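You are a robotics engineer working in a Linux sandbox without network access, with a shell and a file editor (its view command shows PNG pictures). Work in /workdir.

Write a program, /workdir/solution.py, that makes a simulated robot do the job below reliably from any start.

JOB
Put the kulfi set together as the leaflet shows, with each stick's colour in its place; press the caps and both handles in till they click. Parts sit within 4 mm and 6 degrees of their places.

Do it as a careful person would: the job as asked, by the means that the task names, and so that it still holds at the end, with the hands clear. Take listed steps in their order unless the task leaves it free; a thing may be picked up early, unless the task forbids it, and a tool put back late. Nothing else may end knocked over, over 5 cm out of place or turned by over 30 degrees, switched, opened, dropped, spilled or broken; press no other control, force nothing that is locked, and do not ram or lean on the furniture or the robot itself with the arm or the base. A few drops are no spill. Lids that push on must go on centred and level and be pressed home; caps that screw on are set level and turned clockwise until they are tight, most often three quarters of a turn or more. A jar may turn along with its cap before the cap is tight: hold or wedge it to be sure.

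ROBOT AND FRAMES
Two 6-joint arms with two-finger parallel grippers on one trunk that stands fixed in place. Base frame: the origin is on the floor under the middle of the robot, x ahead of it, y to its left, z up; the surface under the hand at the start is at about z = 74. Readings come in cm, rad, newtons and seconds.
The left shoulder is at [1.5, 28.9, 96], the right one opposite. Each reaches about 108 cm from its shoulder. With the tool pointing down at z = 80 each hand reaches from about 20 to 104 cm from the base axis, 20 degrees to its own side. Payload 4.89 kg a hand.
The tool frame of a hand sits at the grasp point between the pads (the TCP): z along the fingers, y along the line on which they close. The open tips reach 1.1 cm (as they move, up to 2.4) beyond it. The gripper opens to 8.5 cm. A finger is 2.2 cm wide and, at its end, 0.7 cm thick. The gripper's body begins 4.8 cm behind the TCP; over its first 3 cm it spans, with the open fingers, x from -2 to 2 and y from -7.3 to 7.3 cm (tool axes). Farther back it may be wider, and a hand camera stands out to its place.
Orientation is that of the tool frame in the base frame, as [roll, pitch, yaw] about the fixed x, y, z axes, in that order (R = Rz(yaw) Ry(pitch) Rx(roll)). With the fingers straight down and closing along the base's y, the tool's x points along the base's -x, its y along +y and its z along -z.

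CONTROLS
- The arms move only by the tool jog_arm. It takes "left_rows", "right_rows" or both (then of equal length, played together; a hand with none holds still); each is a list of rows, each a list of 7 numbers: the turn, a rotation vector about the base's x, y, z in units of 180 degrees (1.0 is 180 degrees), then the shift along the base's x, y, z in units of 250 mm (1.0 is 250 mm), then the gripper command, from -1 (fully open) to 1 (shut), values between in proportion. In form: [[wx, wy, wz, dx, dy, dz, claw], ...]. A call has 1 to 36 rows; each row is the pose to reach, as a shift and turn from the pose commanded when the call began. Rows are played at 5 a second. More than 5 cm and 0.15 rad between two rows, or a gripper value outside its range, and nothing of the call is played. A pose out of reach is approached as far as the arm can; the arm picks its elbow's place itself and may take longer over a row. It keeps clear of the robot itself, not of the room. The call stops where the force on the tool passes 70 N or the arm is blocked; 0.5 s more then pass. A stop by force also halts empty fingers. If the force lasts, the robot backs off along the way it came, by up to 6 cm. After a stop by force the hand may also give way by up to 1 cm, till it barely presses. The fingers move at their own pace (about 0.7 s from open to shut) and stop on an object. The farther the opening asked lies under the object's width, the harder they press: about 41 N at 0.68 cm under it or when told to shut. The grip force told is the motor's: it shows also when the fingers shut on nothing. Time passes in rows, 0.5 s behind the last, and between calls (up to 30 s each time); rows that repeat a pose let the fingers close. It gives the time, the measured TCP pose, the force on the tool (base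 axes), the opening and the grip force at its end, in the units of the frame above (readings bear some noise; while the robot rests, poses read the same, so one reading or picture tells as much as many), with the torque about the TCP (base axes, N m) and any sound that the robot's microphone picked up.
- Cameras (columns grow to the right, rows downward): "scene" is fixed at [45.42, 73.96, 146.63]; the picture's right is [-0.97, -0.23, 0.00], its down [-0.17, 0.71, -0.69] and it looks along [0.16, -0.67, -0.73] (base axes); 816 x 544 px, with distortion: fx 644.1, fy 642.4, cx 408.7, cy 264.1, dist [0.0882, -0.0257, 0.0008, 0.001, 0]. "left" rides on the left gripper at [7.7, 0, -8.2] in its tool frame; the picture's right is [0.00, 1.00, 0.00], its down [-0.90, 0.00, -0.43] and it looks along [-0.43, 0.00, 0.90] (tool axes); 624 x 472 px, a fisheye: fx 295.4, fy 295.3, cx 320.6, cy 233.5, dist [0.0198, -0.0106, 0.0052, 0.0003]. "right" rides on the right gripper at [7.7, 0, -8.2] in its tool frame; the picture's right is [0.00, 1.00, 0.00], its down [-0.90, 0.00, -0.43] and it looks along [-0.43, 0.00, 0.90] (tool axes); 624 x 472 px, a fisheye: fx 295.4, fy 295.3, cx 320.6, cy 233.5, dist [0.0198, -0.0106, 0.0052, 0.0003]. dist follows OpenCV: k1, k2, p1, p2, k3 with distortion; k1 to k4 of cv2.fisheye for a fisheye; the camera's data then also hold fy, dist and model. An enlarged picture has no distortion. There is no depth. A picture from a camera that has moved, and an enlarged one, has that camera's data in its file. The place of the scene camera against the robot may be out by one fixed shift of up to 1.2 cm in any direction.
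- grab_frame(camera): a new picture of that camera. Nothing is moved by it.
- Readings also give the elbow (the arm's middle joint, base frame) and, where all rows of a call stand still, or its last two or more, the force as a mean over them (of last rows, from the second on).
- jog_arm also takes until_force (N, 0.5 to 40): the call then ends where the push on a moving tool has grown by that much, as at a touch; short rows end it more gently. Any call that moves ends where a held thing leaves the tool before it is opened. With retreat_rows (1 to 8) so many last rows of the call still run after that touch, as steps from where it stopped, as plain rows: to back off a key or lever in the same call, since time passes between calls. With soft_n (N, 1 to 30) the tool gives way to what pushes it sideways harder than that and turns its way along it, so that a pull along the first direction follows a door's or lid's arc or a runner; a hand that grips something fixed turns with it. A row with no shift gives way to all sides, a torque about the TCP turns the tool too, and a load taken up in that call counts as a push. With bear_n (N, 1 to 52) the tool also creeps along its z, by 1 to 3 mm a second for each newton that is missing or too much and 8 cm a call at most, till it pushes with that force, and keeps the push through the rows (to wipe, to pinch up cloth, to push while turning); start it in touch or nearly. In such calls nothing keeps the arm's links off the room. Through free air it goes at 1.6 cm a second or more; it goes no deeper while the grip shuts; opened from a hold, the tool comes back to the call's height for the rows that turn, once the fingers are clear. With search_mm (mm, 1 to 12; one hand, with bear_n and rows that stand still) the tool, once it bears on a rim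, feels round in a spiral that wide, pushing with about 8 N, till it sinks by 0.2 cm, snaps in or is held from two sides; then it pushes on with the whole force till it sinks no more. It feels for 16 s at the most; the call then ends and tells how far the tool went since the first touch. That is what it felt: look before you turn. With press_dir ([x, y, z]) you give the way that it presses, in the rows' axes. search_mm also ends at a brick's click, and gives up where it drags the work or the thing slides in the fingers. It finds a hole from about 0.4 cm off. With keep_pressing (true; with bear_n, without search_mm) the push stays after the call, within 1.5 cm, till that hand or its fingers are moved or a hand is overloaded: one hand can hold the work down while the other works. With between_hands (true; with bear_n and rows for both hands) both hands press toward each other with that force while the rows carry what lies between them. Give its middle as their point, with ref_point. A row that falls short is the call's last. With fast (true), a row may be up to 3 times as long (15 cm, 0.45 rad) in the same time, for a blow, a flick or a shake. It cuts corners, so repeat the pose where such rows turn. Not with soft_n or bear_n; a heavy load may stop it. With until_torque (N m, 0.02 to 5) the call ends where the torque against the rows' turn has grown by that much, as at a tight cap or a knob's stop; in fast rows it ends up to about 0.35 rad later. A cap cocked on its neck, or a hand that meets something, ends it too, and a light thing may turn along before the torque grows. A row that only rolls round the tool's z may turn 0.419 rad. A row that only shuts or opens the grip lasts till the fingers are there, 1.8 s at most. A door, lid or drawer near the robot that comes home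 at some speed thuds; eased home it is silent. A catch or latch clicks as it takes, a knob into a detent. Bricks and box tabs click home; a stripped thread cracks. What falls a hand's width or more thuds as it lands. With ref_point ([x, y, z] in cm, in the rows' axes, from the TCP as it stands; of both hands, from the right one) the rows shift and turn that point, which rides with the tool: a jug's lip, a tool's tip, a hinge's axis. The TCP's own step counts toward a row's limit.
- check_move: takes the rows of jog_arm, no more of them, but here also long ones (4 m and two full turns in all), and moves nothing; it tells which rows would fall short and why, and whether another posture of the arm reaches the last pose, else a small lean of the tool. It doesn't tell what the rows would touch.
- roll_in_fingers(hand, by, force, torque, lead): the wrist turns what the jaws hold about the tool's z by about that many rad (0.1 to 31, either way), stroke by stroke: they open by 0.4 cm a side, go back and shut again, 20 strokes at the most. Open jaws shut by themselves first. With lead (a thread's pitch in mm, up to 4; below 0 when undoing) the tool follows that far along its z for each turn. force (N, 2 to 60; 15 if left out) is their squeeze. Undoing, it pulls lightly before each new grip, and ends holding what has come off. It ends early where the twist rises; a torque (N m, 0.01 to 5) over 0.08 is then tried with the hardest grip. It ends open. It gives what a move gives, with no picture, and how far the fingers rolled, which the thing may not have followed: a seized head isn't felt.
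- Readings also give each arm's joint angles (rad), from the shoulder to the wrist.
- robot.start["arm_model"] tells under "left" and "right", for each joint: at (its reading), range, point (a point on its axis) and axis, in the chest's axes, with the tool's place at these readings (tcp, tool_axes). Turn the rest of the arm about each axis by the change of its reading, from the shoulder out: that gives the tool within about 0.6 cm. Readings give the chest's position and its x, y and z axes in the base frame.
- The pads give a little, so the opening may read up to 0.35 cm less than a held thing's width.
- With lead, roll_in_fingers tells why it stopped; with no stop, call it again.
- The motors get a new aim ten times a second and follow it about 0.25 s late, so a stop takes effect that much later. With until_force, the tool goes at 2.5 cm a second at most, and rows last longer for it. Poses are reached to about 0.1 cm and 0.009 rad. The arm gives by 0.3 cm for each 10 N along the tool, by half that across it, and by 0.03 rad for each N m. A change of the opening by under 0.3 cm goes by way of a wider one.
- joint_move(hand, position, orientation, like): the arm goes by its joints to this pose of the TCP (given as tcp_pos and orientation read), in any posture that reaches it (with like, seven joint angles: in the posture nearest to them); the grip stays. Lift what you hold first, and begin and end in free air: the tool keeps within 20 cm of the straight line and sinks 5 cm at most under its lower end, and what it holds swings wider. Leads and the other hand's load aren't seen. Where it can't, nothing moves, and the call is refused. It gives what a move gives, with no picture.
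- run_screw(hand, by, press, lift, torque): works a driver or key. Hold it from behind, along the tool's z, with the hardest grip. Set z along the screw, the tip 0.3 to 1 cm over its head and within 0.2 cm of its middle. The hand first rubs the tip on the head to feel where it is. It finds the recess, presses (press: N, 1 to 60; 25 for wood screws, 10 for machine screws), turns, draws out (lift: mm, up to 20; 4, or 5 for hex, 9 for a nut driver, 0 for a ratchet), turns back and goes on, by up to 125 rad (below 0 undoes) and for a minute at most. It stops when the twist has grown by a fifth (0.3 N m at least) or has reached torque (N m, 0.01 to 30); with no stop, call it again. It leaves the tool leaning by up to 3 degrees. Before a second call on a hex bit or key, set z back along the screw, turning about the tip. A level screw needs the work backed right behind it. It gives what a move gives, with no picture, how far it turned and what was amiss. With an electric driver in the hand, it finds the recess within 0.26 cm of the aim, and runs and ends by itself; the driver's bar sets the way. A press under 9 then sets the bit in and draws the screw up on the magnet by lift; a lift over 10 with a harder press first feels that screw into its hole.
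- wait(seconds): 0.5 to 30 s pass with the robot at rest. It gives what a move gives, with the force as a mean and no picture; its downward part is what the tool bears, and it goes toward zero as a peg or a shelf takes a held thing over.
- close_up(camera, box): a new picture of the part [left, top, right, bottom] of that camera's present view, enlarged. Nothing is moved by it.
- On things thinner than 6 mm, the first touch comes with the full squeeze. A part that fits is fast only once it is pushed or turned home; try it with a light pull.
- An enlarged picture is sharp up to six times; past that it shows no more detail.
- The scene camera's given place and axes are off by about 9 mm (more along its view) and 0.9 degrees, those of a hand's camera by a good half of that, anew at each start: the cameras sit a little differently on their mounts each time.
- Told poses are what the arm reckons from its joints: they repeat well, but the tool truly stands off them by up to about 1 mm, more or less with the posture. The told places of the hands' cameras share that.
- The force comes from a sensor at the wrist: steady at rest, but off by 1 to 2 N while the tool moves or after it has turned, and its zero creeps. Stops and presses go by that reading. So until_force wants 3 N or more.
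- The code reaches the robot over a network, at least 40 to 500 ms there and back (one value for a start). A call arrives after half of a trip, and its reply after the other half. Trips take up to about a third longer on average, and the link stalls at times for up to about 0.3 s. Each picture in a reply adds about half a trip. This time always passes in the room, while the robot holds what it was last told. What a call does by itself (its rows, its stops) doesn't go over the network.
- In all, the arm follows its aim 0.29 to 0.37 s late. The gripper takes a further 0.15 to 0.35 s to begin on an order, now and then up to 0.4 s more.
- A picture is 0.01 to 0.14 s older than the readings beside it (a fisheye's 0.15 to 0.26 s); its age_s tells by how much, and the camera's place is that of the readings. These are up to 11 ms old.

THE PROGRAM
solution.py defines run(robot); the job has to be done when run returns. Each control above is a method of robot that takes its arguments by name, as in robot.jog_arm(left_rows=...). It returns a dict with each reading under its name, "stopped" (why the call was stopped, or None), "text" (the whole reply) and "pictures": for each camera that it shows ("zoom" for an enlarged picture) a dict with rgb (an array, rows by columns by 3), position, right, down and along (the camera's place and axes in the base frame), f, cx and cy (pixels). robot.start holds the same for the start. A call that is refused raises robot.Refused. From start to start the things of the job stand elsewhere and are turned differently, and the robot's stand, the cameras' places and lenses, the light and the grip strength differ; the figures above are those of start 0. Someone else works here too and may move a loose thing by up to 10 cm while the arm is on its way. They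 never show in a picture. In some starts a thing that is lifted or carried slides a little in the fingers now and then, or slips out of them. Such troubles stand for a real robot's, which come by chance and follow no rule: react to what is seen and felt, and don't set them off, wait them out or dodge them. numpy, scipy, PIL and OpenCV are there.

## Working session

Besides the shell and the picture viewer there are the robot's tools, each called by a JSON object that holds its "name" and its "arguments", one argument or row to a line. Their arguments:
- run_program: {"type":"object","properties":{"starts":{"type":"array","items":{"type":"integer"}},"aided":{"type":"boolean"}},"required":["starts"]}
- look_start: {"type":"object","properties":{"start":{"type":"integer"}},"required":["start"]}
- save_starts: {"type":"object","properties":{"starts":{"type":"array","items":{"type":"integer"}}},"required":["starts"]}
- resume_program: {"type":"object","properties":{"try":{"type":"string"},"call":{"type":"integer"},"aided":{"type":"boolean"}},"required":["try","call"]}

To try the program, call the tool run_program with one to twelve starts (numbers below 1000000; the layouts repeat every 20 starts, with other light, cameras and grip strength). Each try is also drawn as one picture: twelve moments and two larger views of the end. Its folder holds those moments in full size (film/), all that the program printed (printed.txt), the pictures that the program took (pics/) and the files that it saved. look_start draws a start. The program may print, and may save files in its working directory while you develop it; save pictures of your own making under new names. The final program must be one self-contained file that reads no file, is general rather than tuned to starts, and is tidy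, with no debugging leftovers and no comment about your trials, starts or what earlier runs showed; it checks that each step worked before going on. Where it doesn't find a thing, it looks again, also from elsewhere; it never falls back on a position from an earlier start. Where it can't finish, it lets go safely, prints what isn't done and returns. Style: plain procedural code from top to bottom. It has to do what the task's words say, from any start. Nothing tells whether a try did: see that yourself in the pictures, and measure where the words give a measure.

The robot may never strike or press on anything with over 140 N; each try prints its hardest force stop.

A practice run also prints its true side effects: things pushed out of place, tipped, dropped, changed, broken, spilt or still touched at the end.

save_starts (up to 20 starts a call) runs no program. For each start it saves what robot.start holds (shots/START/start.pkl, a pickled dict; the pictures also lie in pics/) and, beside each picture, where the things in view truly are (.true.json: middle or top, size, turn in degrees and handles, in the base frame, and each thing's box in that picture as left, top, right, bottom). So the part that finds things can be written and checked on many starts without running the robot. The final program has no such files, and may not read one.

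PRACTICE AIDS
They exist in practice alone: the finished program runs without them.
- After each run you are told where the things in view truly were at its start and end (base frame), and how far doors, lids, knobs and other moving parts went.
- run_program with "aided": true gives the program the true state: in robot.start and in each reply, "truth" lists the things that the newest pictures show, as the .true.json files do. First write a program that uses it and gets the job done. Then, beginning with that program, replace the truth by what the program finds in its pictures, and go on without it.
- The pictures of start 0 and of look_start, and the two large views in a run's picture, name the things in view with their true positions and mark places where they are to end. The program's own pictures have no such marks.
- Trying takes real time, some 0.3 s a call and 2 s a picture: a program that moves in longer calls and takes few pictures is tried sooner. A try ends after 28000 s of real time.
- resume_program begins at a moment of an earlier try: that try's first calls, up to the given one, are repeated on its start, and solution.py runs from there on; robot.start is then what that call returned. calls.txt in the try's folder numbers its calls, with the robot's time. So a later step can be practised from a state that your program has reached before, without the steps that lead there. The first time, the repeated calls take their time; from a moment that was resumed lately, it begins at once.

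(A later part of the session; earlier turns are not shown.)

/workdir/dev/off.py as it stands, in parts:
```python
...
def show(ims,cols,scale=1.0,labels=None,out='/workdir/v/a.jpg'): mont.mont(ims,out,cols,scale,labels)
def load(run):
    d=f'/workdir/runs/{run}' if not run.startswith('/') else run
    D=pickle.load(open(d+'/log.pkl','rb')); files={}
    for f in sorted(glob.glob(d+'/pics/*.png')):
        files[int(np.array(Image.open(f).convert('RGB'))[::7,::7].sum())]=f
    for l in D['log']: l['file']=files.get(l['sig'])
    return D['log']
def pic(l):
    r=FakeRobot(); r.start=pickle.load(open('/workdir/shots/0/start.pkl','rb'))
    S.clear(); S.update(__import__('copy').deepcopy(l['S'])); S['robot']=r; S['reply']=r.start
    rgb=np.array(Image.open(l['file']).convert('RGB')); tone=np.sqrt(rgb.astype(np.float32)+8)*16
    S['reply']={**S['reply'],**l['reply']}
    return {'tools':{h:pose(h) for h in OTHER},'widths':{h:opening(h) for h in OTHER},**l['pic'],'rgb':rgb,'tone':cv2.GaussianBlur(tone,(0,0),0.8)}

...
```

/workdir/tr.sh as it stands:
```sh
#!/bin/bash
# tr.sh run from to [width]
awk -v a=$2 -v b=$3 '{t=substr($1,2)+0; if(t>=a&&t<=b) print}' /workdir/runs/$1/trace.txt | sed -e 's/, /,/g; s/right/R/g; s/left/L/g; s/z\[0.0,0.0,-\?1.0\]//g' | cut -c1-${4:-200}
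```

{"name": "run_program", "arguments": {
  "starts": [0,1,2,3,4,5]
}}

```text
start 0: the program ran to its end; ended at 1043 s after 437 calls; force stops 0; side effects: none; picture: runs/018_start0/film.png
truly, at the start (base frame, cm): kulfi stand middle [59.1, 2.9, 76.8], turned -88.0 degrees; kulfi mould middle [51.2, 42.9, 79.0], turned -87.0 degrees; kulfi stick middle [54.6, -21.1, 79.7], turned -90.0 degrees; kulfi mould middle [51.8, 33.9, 79.0], turned -87.0 degrees; kulfi stick middle [48.1, -15.4, 79.7], turned -90.0 degrees; kulfi mould middle [52.3, 24.9, 79.0], turned -87.0 degrees; kulfi stick middle [48.2, -26.5, 79.7], turned -90.0 degrees; kulfi mould middle [61.2, 43.5, 79.0], turned -87.0 degrees; kulfi stick middle [54.7, -15.4, 79.7], turned -90.0 degrees; kulfi mould middle [61.8, 34.5, 79.0], turned -87.0 degrees; kulfi stick middle [48.2, -21.0, 79.7], turned -90.0 degrees; kulfi mould middle [62.3, 25.5, 79.0], turned -87.0 degrees; kulfi stick middle [54.6, -26.6, 79.7], turned -90.0 degrees; mould cap middle [82.1, -35.1, 75.0], turned -26.0 degrees; mould cap middle [63.1, -27.0, 75.4], turned -90.0 degrees; mould cap middle [62.7, -38.6, 75.4], turned 14.0 degrees
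truly, at the end (base frame, cm): kulfi stand middle [59.1, 2.9, 76.8], turned -88.0 degrees; kulfi mould middle [51.2, 42.9, 79.0], turned -87.0 degrees; kulfi stick middle [54.7, -21.0, 79.7], turned -90.0 degrees; kulfi mould middle [62.9, 3.1, 79.4], turned -156.0 degrees; kulfi stick middle [62.9, 3.1, 83.5], turned -83.0 degrees; kulfi mould middle [52.3, 24.9, 79.0], turned -87.0 degrees; kulfi stick middle [55.1, 9.4, 83.5], turned 22.0 degrees; kulfi mould middle [61.2, 43.5, 79.0], turned -87.0 degrees; kulfi stick middle [57.0, -5.8, 80.0], turned -108.0 degrees; kulfi mould middle [61.8, 34.5, 79.0], turned -87.0 degrees; kulfi stick middle [48.3, -21.0, 79.7], turned -90.0 degrees; kulfi mould middle [55.1, 9.3, 79.4], turned -151.0 degrees; kulfi stick middle [54.7, -26.6, 79.7], turned -90.0 degrees; mould cap middle [62.9, 3.1, 84.2], turned 0.0 degrees; mould cap middle [63.2, -27.0, 75.4], turned -90.0 degrees; mould cap middle [62.8, -38.6, 75.4], turned 14.0 degrees
FAILED handle
Not done: test latched 3
END sim 1043 real 1524 cpu 249 pics 145 [0, 3, 0, 3, 0, 0] [0]

start 1: the program ran to its end; ended at 2907 s after 1423 calls; force stops 0; side effects: ku bail on the floor; picture: runs/018_start1/film.png
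truly, at the start (base frame, cm): kulfi stand middle [79.7, 3.3, 76.8], turned 101.0 degrees; kulfi mould middle [62.4, 44.8, 79.0], turned -95.0 degrees; kulfi stick middle [64.6, -21.1, 79.7], turned -90.0 degrees; kulfi mould middle [61.7, 35.9, 79.0], turned -95.0 degrees; kulfi stick middle [58.1, -15.4, 79.7], turned -90.0 degrees; kulfi mould middle [61.0, 26.9, 79.0], turned -95.0 degrees; kulfi stick middle [58.2, -26.5, 79.7], turned -90.0 degrees; kulfi mould middle [72.4, 44.0, 79.0], turned -95.0 degrees; kulfi stick middle [64.7, -15.4, 79.7], turned -90.0 degrees; kulfi mould middle [71.7, 35.0, 79.0], turned -95.0 degrees; kulfi stick middle [58.2, -21.0, 79.7], turned -90.0 degrees; kulfi mould middle [70.9, 26.1, 79.0], turned -95.0 degrees; kulfi stick middle [64.6, -26.6, 79.7], turned -90.0 degrees; mould cap middle [60.7, 8.7, 75.0], turned -97.0 degrees; mould cap middle [71.4, -32.8, 75.4], turned -40.0 degrees; mould cap middle [92.5, -33.8, 75.0], turned -145.0 degrees
truly, at the end (base frame, cm): kulfi stand middle [79.7, 3.3, 76.8], turned 101.0 degrees; kulfi mould middle [62.4, 44.8, 79.0], turned -95.0 degrees; kulfi stick middle [78.8, -1.1, 80.2], turned -62.0 degrees; kulfi mould middle [61.7, 35.9, 79.0], turned -95.0 degrees; kulfi stick middle [58.4, -16.1, 79.7], turned -142.0 degrees; kulfi mould middle [61.0, 26.9, 79.0], turned -95.0 degrees; kulfi stick middle [58.3, -27.0, 79.7], turned -90.0 degrees; kulfi mould middle [83.5, 4.0, 79.4], turned -142.0 degrees; kulfi stick middle [84.7, -2.2, 83.5], turned -74.0 degrees; kulfi mould middle [84.7, -2.2, 79.4], turned -133.0 degrees; kulfi stick middle [83.5, 4.0, 83.5], turned -80.0 degrees; kulfi mould middle [70.9, 26.1, 79.0], turned -95.0 degrees; kulfi stick middle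 [64.8, -27.1, 79.7], turned -82.0 degrees; mould cap middle [83.5, 4.0, 84.2], turned -95.0 degrees; mould cap middle [71.6, -33.2, 75.4], turned -40.0 degrees; mould cap middle [88.2, -14.0, 75.0], turned -114.0 degrees
FAILED handle
FAILED handle
Not done: test latched 2
END sim 2907 real 3697 cpu 486 pics 443 [0, 0, 0, 3, 3, 0] []

start 2: the program ran to its end; ended at 564 s after 335 calls; force stops 0; side effects: none; picture: runs/018_start2/film.png
truly, at the start (base frame, cm): kulfi stand middle [65.1, 6.4, 76.8], turned 175.0 degrees; kulfi mould middle [51.3, 46.1, 79.0], turned -96.0 degrees; kulfi stick middle [54.6, -21.1, 79.7], turned -90.0 degrees; kulfi mould middle [50.4, 37.1, 79.0], turned -96.0 degrees; kulfi stick middle [48.1, -15.4, 79.7], turned -90.0 degrees; kulfi mould middle [49.5, 28.2, 79.0], turned -96.0 degrees; kulfi stick middle [48.2, -26.5, 79.7], turned -90.0 degrees; kulfi mould middle [61.2, 45.1, 79.0], turned -96.0 degrees; kulfi stick middle [54.6, -15.4, 79.7], turned -90.0 degrees; kulfi mould middle [60.3, 36.1, 79.0], turned -96.0 degrees; kulfi stick middle [48.2, -21.0, 79.7], turned -90.0 degrees; kulfi mould middle [59.5, 27.2, 79.0], turned -96.0 degrees; kulfi stick middle [54.6, -26.6, 79.7], turned -90.0 degrees; mould cap middle [72.6, -7.0, 75.0], turned -70.0 degrees; mould cap middle [43.3, -5.4, 75.0], turned 38.0 degrees; mould cap middle [61.1, -33.9, 75.4], turned 71.0 degrees
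truly, at the end (base frame, cm): kulfi stand middle [65.1, 6.4, 76.8], turned 175.0 degrees; kulfi mould middle [65.5, 10.2, 79.4], turned -125.0 degrees; kulfi stick middle [58.0, -21.1, 75.8], turned -39.0 degrees; kulfi mould middle [50.4, 37.1, 79.0], turned -96.0 degrees; kulfi stick middle [48.1, -15.4, 79.7], turned -90.0 degrees; kulfi mould middle [49.5, 28.2, 79.0], turned -96.0 degrees; kulfi stick middle [48.2, -26.5, 79.7], turned -90.0 degrees; kulfi mould middle [56.2, -7.5, 76.1], turned 12.0 degrees; kulfi stick middle [54.7, -15.4, 79.7], turned -90.0 degrees; kulfi mould middle [67.4, 28.2, 76.0], turned -116.0 degrees; kulfi stick middle [65.5, 10.2, 83.5], turned -75.0 degrees; kulfi mould middle [71.2, 2.2, 79.4], turned -160.0 degrees; kulfi stick middle [54.6, -26.6, 79.7], turned -90.0 degrees; mould cap middle [72.6, -7.0, 75.0], turned -70.0 degrees; mould cap middle [71.2, 2.2, 84.2], turned -12.0 degrees; mould cap middle [61.1, -33.9, 75.4], turned 71.0 degrees
CRASH f not holding("right") and not get_part(kind, colour, hold_costs(kind, index)):
                                    ~~~~~~~~^^^^^^^^^^^^^^^^^^^^^^^^^^^^^^^^^^^^^^^
  File "solution.py", line 2022, in g
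    try: r = f(*a, **k)
             ~^^^^^^^^^
  File "solution.py", line 1664, in get_part
    plans = [(*plan_pick(thing, options), thing) for thing in find_part(kind, colour)]
                                                              ~~~~~~~~~^^^^^^^^^^^^^^
  File "solution.py", line 1565, in find_part
    survey(hand, round_number)
    ~~~~~~^^^^^^^^^^^^^^^^^^^^
  File "solution.py", line 2026, in g
    [(t['kind'][0] + t.get('colour', ' ')[0], *t['where'][0][:2].round(1).tolist()) for t in S['things']] if name == 'survey' else _short(S['things'][-1]) if name == 'look_for' and r else ''
                     ~~~~~~~~~~~~~~~~~~~~^^^
TypeError: 'NoneType' object is not subscriptable

END sim 564 real 744 cpu 57 pics 99 [2, 0, 0, 0, 3, 0] []

start 3: the program ran to its end; ended at 671 s after 400 calls; force stops 0; side effects: none; picture: runs/018_start3/film.png
truly, at the start (base frame, cm): kulfi stand middle [60.3, 2.6, 76.8], turned 180.0 degrees; kulfi mould middle [46.8, 36.1, 79.0], turned -90.0 degrees; kulfi stick middle [49.6, -26.1, 79.7], turned -90.0 degrees; kulfi mould middle [46.8, 27.1, 79.0], turned -90.0 degrees; kulfi stick middle [43.1, -20.4, 79.7], turned -90.0 degrees; kulfi mould middle [46.7, 18.1, 79.0], turned -90.0 degrees; kulfi stick middle [43.2, -31.5, 79.7], turned -90.0 degrees; kulfi mould middle [56.8, 36.1, 79.0], turned -90.0 degrees; kulfi stick middle [49.7, -20.4, 79.7], turned -90.0 degrees; kulfi mould middle [56.8, 27.1, 79.0], turned -90.0 degrees; kulfi stick middle [43.2, -26.0, 79.7], turned -90.0 degrees; kulfi mould middle [56.7, 18.1, 79.0], turned -90.0 degrees; kulfi stick middle [49.6, -31.6, 79.7], turned -90.0 degrees; mould cap middle [55.1, -28.7, 75.4], turned -8.0 degrees; mould cap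 middle [55.3, -40.3, 75.4], turned 109.0 degrees; mould cap middle [82.8, -27.6, 75.0], turned -132.0 degrees
truly, at the end (base frame, cm): kulfi stand middle [60.3, 2.6, 76.8], turned 180.0 degrees; kulfi mould middle [75.0, 8.0, 75.6], turned 7.0 degrees; kulfi stick middle [66.7, -1.2, 83.5], turned 134.0 degrees; kulfi mould middle [60.3, 6.5, 79.4], turned -157.0 degrees; kulfi stick middle [43.1, -20.4, 79.7], turned -90.0 degrees; kulfi mould middle [46.7, 18.1, 79.0], turned -90.0 degrees; kulfi stick middle [43.2, -31.5, 79.7], turned -90.0 degrees; kulfi mould middle [56.8, 36.1, 79.0], turned -90.0 degrees; kulfi stick middle [49.7, -20.5, 79.7], turned -88.0 degrees; kulfi mould middle [66.7, -1.1, 79.4], turned -162.0 degrees; kulfi stick middle [48.3, -26.3, 75.8], turned -5.0 degrees; kulfi mould middle [69.1, 33.6, 76.0], turned -127.0 degrees; kulfi stick middle [49.6, -31.6, 79.7], turned -90.0 degrees; mould cap middle [55.1, -28.7, 75.4], turned -8.0 degrees; mould cap middle [55.3, -40.3, 75.4], turned 109.0 degrees; mould cap middle [66.7, -1.1, 84.2], turned -107.0 degrees
CRASH f not holding("right") and not get_part(kind, colour, hold_costs(kind, index)):
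                                    ~~~~~~~~^^^^^^^^^^^^^^^^^^^^^^^^^^^^^^^^^^^^^^^
  File "solution.py", line 2022, in g
    try: r = f(*a, **k)
             ~^^^^^^^^^
  File "solution.py", line 1664, in get_part
    plans = [(*plan_pick(thing, options), thing) for thing in find_part(kind, colour)]
                                                              ~~~~~~~~~^^^^^^^^^^^^^^
  File "solution.py", line 1565, in find_part
    survey(hand, round_number)
    ~~~~~~^^^^^^^^^^^^^^^^^^^^
  File "solution.py", line 2026, in g
    [(t['kind'][0] + t.get('colour', ' ')[0], *t['where'][0][:2].round(1).tolist()) for t in S['things']] if name == 'survey' else _short(S['things'][-1]) if name == 'look_for' and r else ''
                     ~~~~~~~~~~~~~~~~~~~~^^^
TypeError: 'NoneType' object is not subscriptable

END sim 671 real 932 cpu 90 pics 120 [3, 0, 0, 0, 2, 0] []

start 4: the program ran to its end; ended at 1145 s after 560 calls; force stops 0; side effects: none; picture: runs/018_start4/film.png
truly, at the start (base frame, cm): kulfi stand middle [49.1, -1.0, 76.8], turned -150.0 degrees; kulfi mould middle [47.0, 37.9, 79.0], turned -86.0 degrees; kulfi stick middle [49.6, -25.9, 79.7], turned -90.0 degrees; kulfi mould middle [47.7, 28.9, 79.0], turned -86.0 degrees; kulfi stick middle [43.1, -20.6, 79.7], turned -90.0 degrees; kulfi mould middle [48.3, 20.0, 79.0], turned -86.0 degrees; kulfi stick middle [43.0, -31.5, 79.7], turned -90.0 degrees; kulfi mould middle [57.0, 38.6, 79.0], turned -86.0 degrees; kulfi stick middle [49.6, -20.6, 79.7], turned -90.0 degrees; kulfi mould middle [57.6, 29.7, 79.0], turned -86.0 degrees; kulfi stick middle [43.0, -26.0, 79.7], turned -90.0 degrees; kulfi mould middle [58.3, 20.7, 79.0], turned -86.0 degrees; kulfi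 stick middle [49.6, -31.4, 79.7], turned -90.0 degrees; mould cap middle [67.3, -22.6, 75.4], turned -49.0 degrees; mould cap middle [68.5, -5.7, 75.0], turned -134.0 degrees; mould cap middle [51.9, -54.5, 75.0], turned 124.0 degrees
truly, at the end (base frame, cm): kulfi stand middle [49.1, -0.9, 76.8], turned -150.0 degrees; kulfi mould middle [47.0, 37.9, 79.0], turned -86.0 degrees; kulfi stick middle [47.3, 2.5, 83.5], turned 65.0 degrees; kulfi mould middle [47.7, 28.9, 79.0], turned -86.0 degrees; kulfi stick middle [42.4, -20.8, 79.7], turned -90.0 degrees; kulfi mould middle [56.6, -1.0, 79.4], turned -175.0 degrees; kulfi stick middle [42.3, -31.7, 79.7], turned -90.0 degrees; kulfi mould middle [57.0, 38.6, 79.0], turned -86.0 degrees; kulfi stick middle [48.9, -20.8, 79.7], turned -90.0 degrees; kulfi mould middle [47.2, 2.4, 79.4], turned -150.0 degrees; kulfi stick middle [55.9, 0.1, 83.8], turned -89.0 degrees; kulfi mould middle [57.9, 12.7, 76.8], turned 63.0 degrees; kulfi stick middle [48.9, -31.8, 79.7], turned -90.0 degrees; mould cap middle [67.0, -24.6, 75.4], turned -35.0 degrees; mould cap middle [67.8, -4.9, 75.0], turned -134.0 degrees; mould cap middle [51.9, -54.5, 75.0], turned 124.0 degrees
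solution.py:427: RuntimeWarning: divide by zero encountered in scalar divide
  cos = np.clip(radius_at_eye / np.linalg.norm(toward), -1, 1)
Not done: test latched 3
END sim 1145 real 1543 cpu 241 pics 183 [3, 0, 0, 0, 3, 0] [0, 1]

start 5: the program ran to its end; ended at 662 s after 372 calls; force stops 0; side effects: none; picture: runs/018_start5/film.png
truly, at the start (base frame, cm): kulfi stand middle [67.5, 2.0, 76.8], turned -2.0 degrees; kulfi mould middle [50.3, 42.4, 79.0], turned -85.0 degrees; kulfi stick middle [54.6, -21.1, 79.7], turned -90.0 degrees; kulfi mould middle [51.2, 33.4, 79.0], turned -85.0 degrees; kulfi stick middle [48.1, -15.4, 79.7], turned -90.0 degrees; kulfi mould middle [52.0, 24.5, 79.0], turned -85.0 degrees; kulfi stick middle [48.2, -26.5, 79.7], turned -90.0 degrees; kulfi mould middle [60.3, 43.3, 79.0], turned -85.0 degrees; kulfi stick middle [54.6, -15.4, 79.7], turned -90.0 degrees; kulfi mould middle [61.1, 34.4, 79.0], turned -85.0 degrees; kulfi stick middle [48.2, -21.0, 79.7], turned -90.0 degrees; kulfi mould middle [62.0, 25.4, 79.0], turned -85.0 degrees; kulfi stick middle [54.6, -26.6, 79.7], turned -90.0 degrees; mould cap middle [83.8, -24.7, 75.0], turned -96.0 degrees; mould cap middle [53.4, -49.6, 75.0], turned 157.0 degrees; mould cap middle [69.4, -19.0, 75.4], turned -144.0 degrees
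truly, at the end (base frame, cm): kulfi stand middle [67.5, 2.0, 76.8], turned -2.0 degrees; kulfi mould middle [50.7, 41.5, 79.0], turned -75.0 degrees; kulfi stick middle [54.7, -20.9, 79.7], turned -63.0 degrees; kulfi mould middle [67.7, 5.9, 79.4], turned -157.0 degrees; kulfi stick middle [60.2, -8.8, 75.4], turned -54.0 degrees; kulfi mould middle [73.9, -1.9, 79.4], turned -176.0 degrees; kulfi stick middle [48.2, -26.6, 79.7], turned -90.0 degrees; kulfi mould middle [60.3, 43.3, 79.0], turned -85.0 degrees; kulfi stick middle [54.6, -15.6, 79.7], turned -90.0 degrees; kulfi mould middle [55.0, -6.2, 75.6], turned -97.0 degrees; kulfi stick middle [48.2, -21.1, 79.7], turned -90.0 degrees; kulfi mould middle [62.0, 25.4, 79.0], turned -85.0 degrees; kulfi stick middle [74.0, -1.9, 83.5], turned 172.0 degrees; mould cap middle [73.9, -1.9, 84.2], turned -77.0 degrees; mould cap middle [53.4, -49.6, 75.0], turned 157.0 degrees; mould cap middle [69.3, -19.0, 75.4], turned -150.0 degrees
CRASH f not holding("right") and not get_part(kind, colour, hold_costs(kind, index)):
                                    ~~~~~~~~^^^^^^^^^^^^^^^^^^^^^^^^^^^^^^^^^^^^^^^
  File "solution.py", line 2022, in g
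    try: r = f(*a, **k)
             ~^^^^^^^^^
  File "solution.py", line 1664, in get_part
    plans = [(*plan_pick(thing, options), thing) for thing in find_part(kind, colour)]
                                                              ~~~~~~~~~^^^^^^^^^^^^^^
  File "solution.py", line 1565, in find_part
    survey(hand, round_number)
    ~~~~~~^^^^^^^^^^^^^^^^^^^^
  File "solution.py", line 2026, in g
    [(t['kind'][0] + t.get('colour', ' ')[0], *t['where'][0][:2].round(1).tolist()) for t in S['things']] if name == 'survey' else _short(S['things'][-1]) if name == 'look_for' and r else ''
                     ~~~~~~~~~~~~~~~~~~~~^^^
TypeError: 'NoneType' object is not subscriptable

END sim 662 real 894 cpu 78 pics 106 [0, 2, 0, 0, 0, 3] []
```

```bash
cd /workdir && sed -i "s/t.get('colour', ' ')\[0\]/(t.get('colour') or ' ')[0]/" dev/hooks.py && cat > dev/brief.py <<'E'
import re,sys
run=sys.argv[1]; a=float(sys.argv[2]) if len(sys.argv)>2 else 0; b=float(sys.argv[3]) if len(sys.argv)>3 else 1e9; out=[]
def r1(v): return '['+','.join('%.1f'%x for x in eval(v))+']'
for l in open('/workdir/runs/%s/trace.txt'%run):
    t=float(l[1:].split()[0])
    if not a<=t<=b: continue
    V=re.findall(r'\[-?[\d.]+, -?[\d.]+, -?[\d.]+\]',l); w=l.split(); n=w[2]; ok='-> True' in l; s=None
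    if 'RAISED' in l: s=None if 'slipped' in l else 'RAISED %s %s'%(n,l.split('RAISED')[1][:90].strip())
    elif n=='DROP': s='\nDROP %s %s %s'%(w[3][0],w[5],r1(V[0]))
    elif n=='look_for': s='LF%s=%s'%(r1(V[0])[:-6]+']',(r1(V[1])+r1(V[2])+'%s'%re.findall(r'\) ([^}]*)}',l)[-1] if ok else 'no'))
    elif n=='take': s='take:%s:%s%s'%(w[3][1],w[5],'' if ok else '!FAIL')
    elif n=='look_again' and '-> None' in l: s='GONE'
    elif n in('reach_in','insert') and not ok: s=n+'!FAIL'
    elif n=='line_up' and '-> None' in l: s='lineup!FAIL'
    elif n=='measure_hold' and (w[3]=='(left' or float(re.search(r'-> ([\d.]+)',l).group(1))<0.5): s='mh%s'%re.search(r'-> ([\d.]+)',l).group(1)
    elif n in('set_down','survey','press_home'): s=n
    elif n=='pick_up' and not ok: s='pick!FAIL'
    elif n=='fit_next': s='FIT %s %s\n'%(w[3][1:],'ok' if ok else 'FAILED')
    elif n=='JOG' and re.search('pop|out of reach|blocked|short',l): s='JOG:'+l.split("['")[1][:50] if "['" in l else None
    if s: out.append(('\n%d#%s '%(t,w[1][1:-1])+s[1:]) if s[0]=='\n' else ('%d:'%t if n in('look_for',) else '')+s)
print(re.sub(r'\n\s*\n','\n',' '.join(out)))
E
for s in 0 2 3; do echo "=== $s"; python dev/brief.py 018_start$s 60 | cut -c1-700; done
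```

```text
=== 0
survey take:l:tip mh1.00 take:r:mould FIT mould ok
 take:l:tip mh1.00 take:r:mould FIT mould ok
 take:r:cap 
204#96 DROP r cap [70.5,-0.9,91.3] 230:LF[70.5,-0.9]=[78.8,-8.8,73.9][0.0,0.0,1.0]-> True {cap ([78.85, -8.76, 73.94] z[0.0, 0.0, 1.0]) 0.77 take:r:cap FIT cap ok
 take:r:cap 
286#138 DROP r cap [66.2,2.4,91.2] 335:LF[66.3,2.4]=[73.7,-2.9,75.8][-0.0,-0.0,-1.0]-> True {cap ([73.72, -2.87, 75.81] z[-0.009, -0.009, -1.0]) None 0.97 True take:l:underside mh0.84 take:r:cap FIT cap ok
 take:r:stick FIT stick ok
 take:r:stick 
459#213 DROP r stick [55.0,9.0,100.0] 488:LF[55.0,9.0,]=no take:r:stick 
524#238 DROP r stick [54.1,5.1,100.0] 572:LF[54.3,5.1,]=[37.5,2.6,76.1][1.0,-0.2,-0.2]-> True {stick ([37.55, 2.58, 76.07] z[0.963, -0.22, -0.154]) green 0.79 True take:l:shaft mh0.93 take:r:stick FIT stick ok
 take:r:handle FIT handle ok
 take:r:handle 
701#317 DROP r handle [59.3,-8.1,102.7] 725:LF[59.3,-8.2,]=no survey survey 778:LF[59.3,-1.2]=no 794:LF[59.3,-27.2]=no 802:LF[71.3,-15.2]=no 818:LF[45.3,-15.2]=no 836:LF[71.3,-43.2]=no 845:LF[45.3,-43.2]=no 856:LF[71.3,12.8]=no 873:LF[45.3,12.8]=no 889:LF[59.3,30.8]=no survey 919:LF[61.4,6.0]=no 936:LF[61.4,-20.1]=no 945:LF[73.4,-8.1]=no 962:LF[47.4,-8.1]=no 980:LF[73.4,-36.0]=no 991:LF[47.4,-36.0]=no 1002:LF[73.4,19.9]=no 1019:LF[47.4,19.9]=no 1036:LF[61.4,38.0]=no FIT handle FAILED

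=== 2
take:l:tip 
75#45 DROP l tip [55.7,3.2,102.0] 133:LF[55.6,3.2,]=no take:l:tip 
150#86 DROP l tip [59.0,26.5,100.2] 184:LF[59.0,26.5,]=[71.5,26.4,75.7][-0.9,0.4,0.1]-> True {mould ([71.49, 26.38, 75.74] z[-0.912, 0.4, 0.09]) None 0.73 True take:l:tip mh0.98 take:r:mould FIT mould ok
 take:l:tip mh0.98 take:r:mould FIT mould ok
 take:r:cap 
302#167 DROP r cap [67.3,3.8,91.4] 323:LF[67.3,3.8]=[67.2,-6.2,74.0][0.0,0.0,1.0]-> True {cap ([67.25, -6.2, 73.96] z[0.0, 0.0, 1.0]) 0.82 take:r:cap FIT cap ok
 take:r:cap 
374#210 DROP r cap [68.8,2.3,91.4] 395:LF[68.8,2.3]=[55.2,-2.4,74.0][0.0,0.0,1.0]-> True {cap ([55.23, -2.41, 73.96] z[0.0, 0.0, 1.0]) 0.86 take:r:cap FIT cap ok
 take:r:stick FIT stick ok
 take:r:stick 
474#271 DROP r stick [59.1,-14.4,100.1] 508:LF[59.1,-14.4,]=[62.6,-18.9,76.3][-0.9,-0.4,-0.1]-> True {stick ([62.64, -18.93, 76.33] z[-0.91, -0.392, -0.137]) red 0.75 True JOG:left hand out of reach, approached as far as the a JOG:left hand out of reach, approached as far as the a JOG:left hand out of reach, approached as far as the a JOG:left hand out of reach, approached as far as the a take:l:point!FAIL JOG:left hand out of reach, approached as far as the a JOG:left hand out of reach, approached as far as the a JOG:left hand out of reach, approached as far as the a JOG:left hand out of reach, approached as far as the a JOG:left hand out of reach, approached as far as the a take:l:point!FA
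=== 3
survey survey take:l:tip 
99#65 DROP l tip [56.5,14.1,100.1] 157:LF[56.5,14.1,]=no take:l:tip mh0.97 take:r:mould 
193#115 DROP r mould [66.9,-1.0,94.3] 228:LF[66.9,-1.0]=[75.2,12.7,75.1][0.0,-1.0,0.1]-> True {mould ([75.16, 12.74, 75.14] z[0.006, -0.995, 0.098]) None 0.70 True take:l:tip mh0.94 take:r:mould FIT mould ok
 take:l:tip mh0.96 take:r:mould FIT mould ok
 take:r:cap 
344#195 DROP r cap [79.0,-19.5,91.4] 366:LF[79.0,-19.5]=[83.0,-27.5,74.0][0.0,0.0,1.0]-> True {cap ([83.02, -27.47, 73.95] z[0.0, 0.0, 1.0]) 0.70 take:r:cap 
382#219 DROP r cap [57.6,-2.8,91.4] 403:LF[57.6,-2.9]=[46.1,-5.4,74.0][0.0,0.0,1.0]-> True {cap ([46.08, -5.43, 73.95] z[0.0, 0.0, 1.0]) 0.92 take:r:cap FIT cap ok
 take:r:cap FIT cap ok
 take:r:stick 
481#279 DROP r stick [66.9,-0.9,98.2] 521:LF[66.9,-0.9]=[56.2,-11.7,76.2][0.8,0.6,-0.2]-> True {stick ([56.17, -11.71, 76.17] z[0.754, 0.637, -0.159]) red 0.81 True take:r:stick 
534#307 DROP r stick [49.4,-19.8,98.2] 565:LF[49.4,-19.8]=[49.4,-21.1,76.5][-0.2,-1.0,-0.1]-> True {stick ([49.41, -21.05, 76.47] z[-0.155, -0.977, -0.145]) red 0.74 True take:l:point JOG:right hand out of reach, approached as far as the  mh0.82 take:r:stick FIT stick ok
 JOG:left hand out of reach, approached as far as the a JOG:left hand out of reach, approached as far as the a JOG:left hand out of reach, approached as far as the a JOG:left hand out of reach, approached as far as the a take:l:point!FAIL JOG:left hand out of reach, approached as far as the a JOG:left hand out of reach, approached as far as the a JOG:left hand out of reach, approached as far as the a JOG:left hand out of reach, approached as far as the a JOG:left hand out of reach, approached as far as the a take:l:point!FAIL JOG:left hand out of reach, approached as far as the a JOG:left hand out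 of reach, approached as far as the a JOG:left hand out of reach, approached as far as the a JOG
```

```bash
cd /workdir && for s in 4 5; do echo "=== $s"; python dev/brief.py 018_start$s 60 | cut -c1-800; done; python dev/brief.py 018_start1 60 1000| cut -c1-600
```

```text
=== 4
survey take:l:tip mh0.98 take:r:mould FIT mould ok
 take:l:tip mh0.99 take:r:mould FIT mould ok
 take:r:cap 
187#96 DROP r cap [58.6,0.7,91.4] 210:LF[58.6,0.7]=[64.0,-9.8,74.0][0.0,0.0,1.0]-> True {cap ([63.99, -9.77, 73.99] z[0.0, 0.0, 1.0]) 0.76 take:r:cap 
227#120 DROP r cap [58.6,0.7,91.5] 250:LF[58.5,0.7]=[67.8,-4.8,74.0][0.0,0.0,1.0]-> True {cap ([67.77, -4.77, 73.99] z[0.0, 0.0, 1.0]) 0.77 take:r:cap FIT cap ok
 take:r:cap FIT cap ok
 take:r:stick 
334#180 DROP r stick [56.7,-0.9,98.2] 378:LF[56.7,-0.9]=[59.5,-17.8,76.3][0.7,0.7,-0.2]-> True {stick ([59.45, -17.8, 76.29] z[0.684, 0.711, -0.16]) red 0.80 True take:r:stick 
394#208 DROP r stick [46.9,-18.6,98.3] 416:LF[46.9,-18.6]=[42.7,-25.7,74.4][-0.0,-0.0,1.0]-> True {stick ([42.74, -25.69, 74.4] z[-0.009, -0.02, 1.0]) 0.75 red take:r:stick FIT stick ok
 take:l:shaft JOG:right hand out of reach, approached as far as the  JOG:left hand out of reach, approached as far as the a mh0.00 JOG:right hand out of reach, approached as far as the  JOG:right hand out of reach, approached as far as the  JOG:right hand out of reach, approached as far as the  take:r:stick!FAIL JOG:right hand out of reach, approached as far as the  mh0.00 JOG:right hand out of reach, approached as far as the  JOG:right hand out of reach, approached as far as the  JOG:right hand out of reach, approached as far as the  take:r:stick!FAIL JOG:right hand out of reach, approached as far as the  mh0.00 JOG:right hand out of reach, approached as far as the  JOG:right hand out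 of reach, approached as far as the  JOG:right hand out of reach, approached as far as the  take:r:stick!F
 set_down 532:LF[64.0,29.8]=[62.8,25.0,76.7][0.3,0.9,-0.1]-> True {stick ([62.77, 25.01, 76.65] z[0.315, 0.938, -0.143]) red 0.82 True take:l:shaft mh0.89 take:r:stick FIT stick ok
 take:r:handle 
609#329 DROP r handle [58.7,4.8,93.2] 634:LF[58.7,4.8]=no take:r:handle FIT handle ok
 survey survey 740:LF[49.5,-4.8]=[70.5,-22.3,74.8][-0.6,0.8,0.0]-> True {handle ([70.5, -22.3, 74.83] z[-0.619, 0.785, 0.022]) None 0.68 True take:l:leg 
763#403 DROP l leg [64.1,29.9,87.3] 802:LF[64.0,29.9]=no survey survey 840:LF[49.6,-4.8]=no 858:LF[49.6,-30.8]=no 866:LF[61.6,-18.8]=no 876:LF[35.6,-18.8]=no 892:LF[61.6,-46.8]=no 901:LF[35.6,-46.8]=no 911:LF[61.6,9.2]=no 928:LF[35.6,9.2]=no 954:LF[49.6,27.2]=no survey 977:LF[51.6,2.4]=no 995:LF[51.6,-23.6]=no 1003:LF[63.6,-11.6]=no 1020:LF[37.6,-11.6]=no 1036:LF[63.6,-39.6]=no 1046:LF[37.6,-39.6]=no 1074:LF[63.6,16.4]=[54.6,41.6,74.9][0.2,-1.0,0.0]-> True {handle ([54.62, 41.56, 74.86] z[0.24, -0.97, 0.03]) None 0.51 True take:l:other mh0.66 take:r:handle FIT handle ok

=== 5
take:l:tip 
73#45 DROP l tip [51.4,35.2,99.9] 95:LF[51.4,35.2]=[50.8,41.5,83.5][0.0,0.0,-1.0]-> True {mould ([50.78, 41.54, 83.54] z[0.0, 0.0, -1.0]) 0.95 take:l:tip mh0.96 take:r:mould FIT mould ok
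 take:l:tip 
165#97 DROP l tip [55.7,3.2,101.9] 204:LF[55.7,3.2,]=[59.6,-7.7,75.1][-0.9,0.3,0.1]-> True {mould ([59.59, -7.68, 75.07] z[-0.95, 0.298, 0.096]) None 0.81 True take:l:tip mh0.99 take:r:mould FIT mould ok
 take:r:cap 
271#151 DROP r cap [72.2,-11.6,91.3] 294:LF[72.2,-11.6]=[69.4,-19.0,74.3][0.0,0.0,1.0]-> True {cap ([69.44, -18.99, 74.34] z[0.0, 0.0, 1.0]) 0.91 take:r:cap FIT cap ok
 take:r:cap 
341#193 DROP r cap [75.5,-13.3,91.2] 363:LF[75.5,-13.4]=[78.6,-25.4,73.9][0.0,0.0,1.0]-> True {cap ([78.58, -25.42, 73.94] z[0.0, 0.0, 1.0]) 0.75 take:r:cap FIT cap ok
 take:r:stick 
408#235 DROP r stick [66.8,-5.6,98.1] 450:LF[66.7,-5.7]=[55.7,-11.1,76.0][0.9,0.4,-0.1]-> True {stick ([55.66, -11.12, 76.02] z[0.885, 0.441, -0.149]) yellow 0.88 True take:r:stick 
464#263 DROP r stick [63.0,-15.9,98.3] 495:LF[63.0,-16.0]=[67.5,-18.0,76.4][-0.9,0.5,-0.1]-> True {stick ([67.47, -18.04, 76.42] z[-0.853, 0.501, -0.148]) yellow 0.80 True take:l:point set_down 541:LF[67.6,34.5]=[68.7,37.1,76.5][-0.4,-0.9,-0.1]-> True {stick ([68.67, 37.07, 76.47] z[-0.355, -0.924, -0.141]) yellow 0.72 True take:l:shaft mh0.86 take:r:stick FIT stick ok
 reach_in!FAIL reach_in!FAIL reach_in!FAIL reach_in!FAIL pick!FAIL
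survey take:l:tip mh0.98 take:r:mould FIT mould ok
 take:l:tip mh0.96 take:r:mould FIT mould ok
 take:r:cap 
199#96 DROP r cap [86.7,-3.3,91.6] 225:LF[86.6,-3.2]=[88.9,-15.1,73.9][0.0,0.0,1.0]-> True {cap ([88.92, -15.05, 73.94] z[0.0, 0.0, 1.0]) 0.77 take:r:cap 
243#120 DROP r cap [87.8,-11.2,91.3] 269:LF[87.8,-11.2]=[89.8,-22.2,73.9][0.0,0.0,1.0]-> True {cap ([89.8, -22.25, 73.94] z[0.0, 0.0, 1.0]) 0.70 take:r:cap FIT cap ok
 take:r:cap FIT cap ok
 take:r:stick 
361#180 DROP r stick [83.4,4.0,98.2] 408:LF[83.4,3.9]=no take:r:stick FIT stick ok
 take:r:stick 
462#227 DROP r stick [84.5,-2.4,99.9] 509:LF[84.5,-2.4]=[81.5,-7.9,79.6][-0.7,0.7,0.1]-> True {stick ([81.52, -7.91, 79.59] z[-0.716, 0.694, 0.08]) green 0.76 True take:l:shaft mh0.73 take:r:stick FIT stick ok
 take:r:handle 
597#286 DROP r handle [77.5,-14.4,102.7] 643:LF[77.4,-14.3,]=[94.5,-8.3,74.8][-0.2,-1.0,-0.0]-> True {handle ([94.51, -8.27, 74.84] z[-0.193, -0.981, -0.001]) None 0.80 True take:r:handle 
661#314 DROP r handle [79.3,-10.6,102.7] 686:LF[79.3,-10.7,]=no reach_in!FAIL reach_in!FAIL reach_in!FAIL reach_in!FAIL pick!FAIL survey survey 810:LF[80.1,-0.8]=[94.5,-8.3,74.8][-0.2,-1.0,-0.0]-> True {handle ([94.54, -8.27, 74.83] z[-0.195, -0.981, -0.001]) None 0.80 True reach_in!FAIL reach_in!FAIL reach_in!FAIL reach_in!FAIL pick!FAIL survey survey 922:LF[80.1,-0.8]=[94.5,-8.3,74.9][-0.2,-1.0,-0.0]-> True {handle ([94.53, -8.29, 74.87] z[-0.198, -0.98, -0.002]) None 0.79 True reach_in!FAIL reach_in!FAIL reach_in!FAIL reach_in!FAIL pick!FAIL survey
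```

```bash
cd /workdir && for s in 2 3 4; do grep "out of reach" runs/018_start$s/trace.txt | sed 's/approached as far as the arm can//; s/F \[[^]]*\] o//' | awk 'NR<=3 || NR==8' | cut -c1-290; echo; done; ./tr.sh 018_start4 416 470 170 | grep -v JOG | head -30
```

```text
[515 #293] JOG left [60.07, -19.11, 93.27]  1.76 ['left hand out of reach, : row 20 (row 20: the arm would meet the other arm; short by 0.9 cm and 0.035 rad)']
[517 #295] JOG left [60.09, -19.12, 93.25]  1.76 ['left hand out of reach, : row 1 (row 1: the arm would meet the other arm; short by 1.1 cm and 0.035 rad)']
[518 #296] JOG left [60.07, -19.13, 92.83]  1.76 ['left hand out of reach, : row 1 (row 1: the arm would meet the other arm; short by 1.9 cm and 0.0 rad)']
[526 #304] JOG left [60.07, -19.13, 92.84]  1.8 ['left hand out of reach, : row 1 (row 1: the arm would meet the other arm; short by 2.2 cm and 0.0 rad)']

[581 #335] JOG right [56.2, -20.89, 96.14]  3.01 ['right hand out of reach, : row 5 (row 5: the arm would meet the other arm; short by 2.6 cm and 0.122 rad)']
[626 #358] JOG left [49.15, -20.09, 93.87]  1.8 ['left hand out of reach, : row 15 (row 15: the arm would meet the other arm; short by 3.8 cm and 0.105 rad)']
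[628 #360] JOG left [49.16, -20.07, 93.88]  1.8 ['left hand out of reach, : row 1 (row 1: the arm would meet the other arm; short by 1.9 cm and 0.052 rad)']
[635 #368] JOG left [49.16, -20.05, 93.77]  1.8 ['left hand out of reach, : row 1 (row 1: the arm would meet the other arm; short by 2.0 cm and 0.052 rad)']

[469 #252] JOG right [56.09, -21.27, 104.48]  3.02 ['right hand out of reach, : row 4 (row 4: the arm would meet the other arm; short by 1.9 cm and 0.035 rad)']
[470 #253] JOG right [56.08, -21.35, 104.49]  3.02 ['left hand out of reach, : row 1 (row 1: the arm would meet the other arm; short by 3.6 cm and 0.0 rad)', 'right hand out of reach, approached as far as the arm can: row 1 (row 1: the arm would meet the other arm; short by 0.8 cm and 0.10
[472 #256] JOG right [56.08, -21.34, 104.48]  3.02 ['right hand out of reach, : row 1 (row 1: the arm would meet the other arm; short by 1.7 cm and 0.105 rad)']
[482 #265] JOG right [56.08, -21.34, 104.49]  2.99 ['right hand out of reach, : row 1 (row 1: the arm would meet the other arm; short by 0.5 cm and 0.035 rad)']

[416 #224] look_for (stick red [46.87,-18.57,98.28]) -> True {stick ([42.74,-25.69,74.4] z[-0.009,-0.02,1.0]) 0.75 red}
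[419 #226] look_again (R {stick ([42.74,-25.69,74.4] z[-0.009,-0.02,1.0]) 0.75 red} [42.66,-25.87,83.49]) -> {stick ([42.98,-25.65,74.4] z[-0.019,-0.018,1.0]) 0.94 red} 
[425 #229] reach_in (R stick ([42.81,-25.82,84.49] )) -> True 
[427 #230] take (R stick stick ([42.98,-25.65,74.4] z[-0.019,-0.018,1.0])) -> True {stick stick ([-0.24,0.0,10.09] z[0.028,-0.0,-1.0]) 1.30}
[429 #231] pick_up (R {stick ([42.74,-25.69,74.4] z[-0.009,-0.02,1.0]) 0.75 red} {0.28 0.94 1.75 2.41 2.91}) -> True 
[429 #231] get_part (stick red {0.28 0.94 1.75 2.41 2.91}) -> True 
[432 #234] measure_hold (R (<pic 69>)) -> 0.88 {stick stick ([-0.41,0.07,9.96] z[0.024,-0.001,-1.0]) 1.30}
[434 #236] measure_hold (R (<pic 70>)) -> 0.90 {stick stick ([-0.39,0.06,9.89] z[0.028,-0.002,-1.0]) 1.30}
[434 #236] line_up (R 0 0.68) -> ([56.68,-0.79,78.19] 0.68) 
[445 #240] insert (R [56.68,-0.79,78.19] 0.68 False) -> True 
[449 #242] put_in (R 0) -> True 
[449 #243] shows_seated (<pic 71> stick 0) -> True 
[449 #243] fit_next (stick 0) -> True 
[457 #246] look_again (L {stick ([59.45,-17.8,76.29] z[0.684,0.711,-0.16]) red 0.80 True} [62.87,-14.25,75.49]) -> {stick ([59.37,-17.74,76.26] z[0.687,0.71,-0.154]) red 
[464 #249] reach_in (L shaft ([62.81,-14.19,77.44] )) -> True 
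[465 #250] take (L stick shaft ([59.37,-17.74,76.26] z[0.687,0.71,-0.154])) -> True {stick shaft ([4.97,0.0,1.24] z[-0.989,-0.0,0.151]) 0.47}
[467 #251] pick_up (L {stick ([59.45,-17.8,76.29] z[0.684,0.711,-0.16]) red 0.80 True} {0.00 0.00}) -> True 
[470 #255] measure_hold (L (<pic 73> <pic 74>)) -> 0.00 {stick shaft ([4.97,0.0,1.24] z[-0.989,-0.0,0.151]) 0.47}
[470 #255] REACH R -17.2 [[70.5,-6.3,78.6]] ['reach_in','g','hand_over']
```

```bash
cd /workdir && ./tr.sh 018_start1 686 712 210 | head -12; ./tr.sh 018_start5 600 625 210 | head -8; cat > dev/t34.py <<'E'
exec(open('/workdir/dev/off.py').read())
ims=[];lab=[]
for run,t in [('018_start0',470),('018_start0',712),('018_start2',90),('018_start3',112),('018_start1',372),('018_start4',780),('018_start4',620),('018_start4',1060),('018_start1',676)]:
    L=load(run); k=[k for k,l in enumerate(L) if 'overview' in l['who'] and l['time']>t-12][0]
    p=pic(L[k]); ims.append(p['rgb'][20:400,60:580]); lab.append('%s:%d t%d'%(run[-1],k,L[k]['time']))
show(ims,3,1.0,lab)
E
python dev/t34.py
```

```text
[686 #330] look_for (handle None [79.34,-10.65,102.66]) -> False 
[702 #332] look_again (R {handle ([94.51,-8.27,74.84] z[-0.193,-0.981,-0.001]) None 0.80 True} [89.36,-13.88,75.3]) -> {handle ([94.57,-8.32,74.86] z[-0.2,-0.98,0.001]) None 0.80 True} 
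[709 #335] JOG R [89.42,-13.89,78.4] F [0.2,-0.1,0.3] o 1.81 []
[709 #335] reach_in (R other leg ([89.38,-13.89,77.33] )) -> False 
[602 #335] look_again (L {stick ([55.66,-11.12,76.02] z[0.885,0.441,-0.149]) yellow 0.88 True} [58.14,-9.89,75.61]) -> {stick ([55.56,-11.01,76.02] z[0.89,0.433,-0.145]) yellow 0.88 True} 
[609 #338] JOG L [58.04,-9.86,78.01] F [-0.2,1.3,1.8] o 1.81 []
[609 #338] reach_in (L point ([58.05,-9.8,77.61] )) -> False 
[614 #342] look_again (L {stick ([55.56,-11.01,76.02] z[0.89,0.433,-0.145]) yellow 0.88 True} [58.05,-9.8,75.61]) -> {stick ([55.56,-11.02,76.04] z[0.89,0.433,-0.143]) yellow 0.88 True} 
[621 #345] JOG L [58.05,-9.81,78.01] F [-0.5,1.1,1.6] o 1.76 []
[621 #345] reach_in (L point ([58.05,-9.81,77.64] )) -> False 
[625 #349] look_again (L {stick ([55.56,-11.02,76.04] z[0.89,0.433,-0.143]) yellow 0.88 True} [58.05,-9.81,75.64]) -> {stick ([55.55,-11.02,76.05] z[0.89,0.433,-0.144]) yellow 0.88 True} 
```

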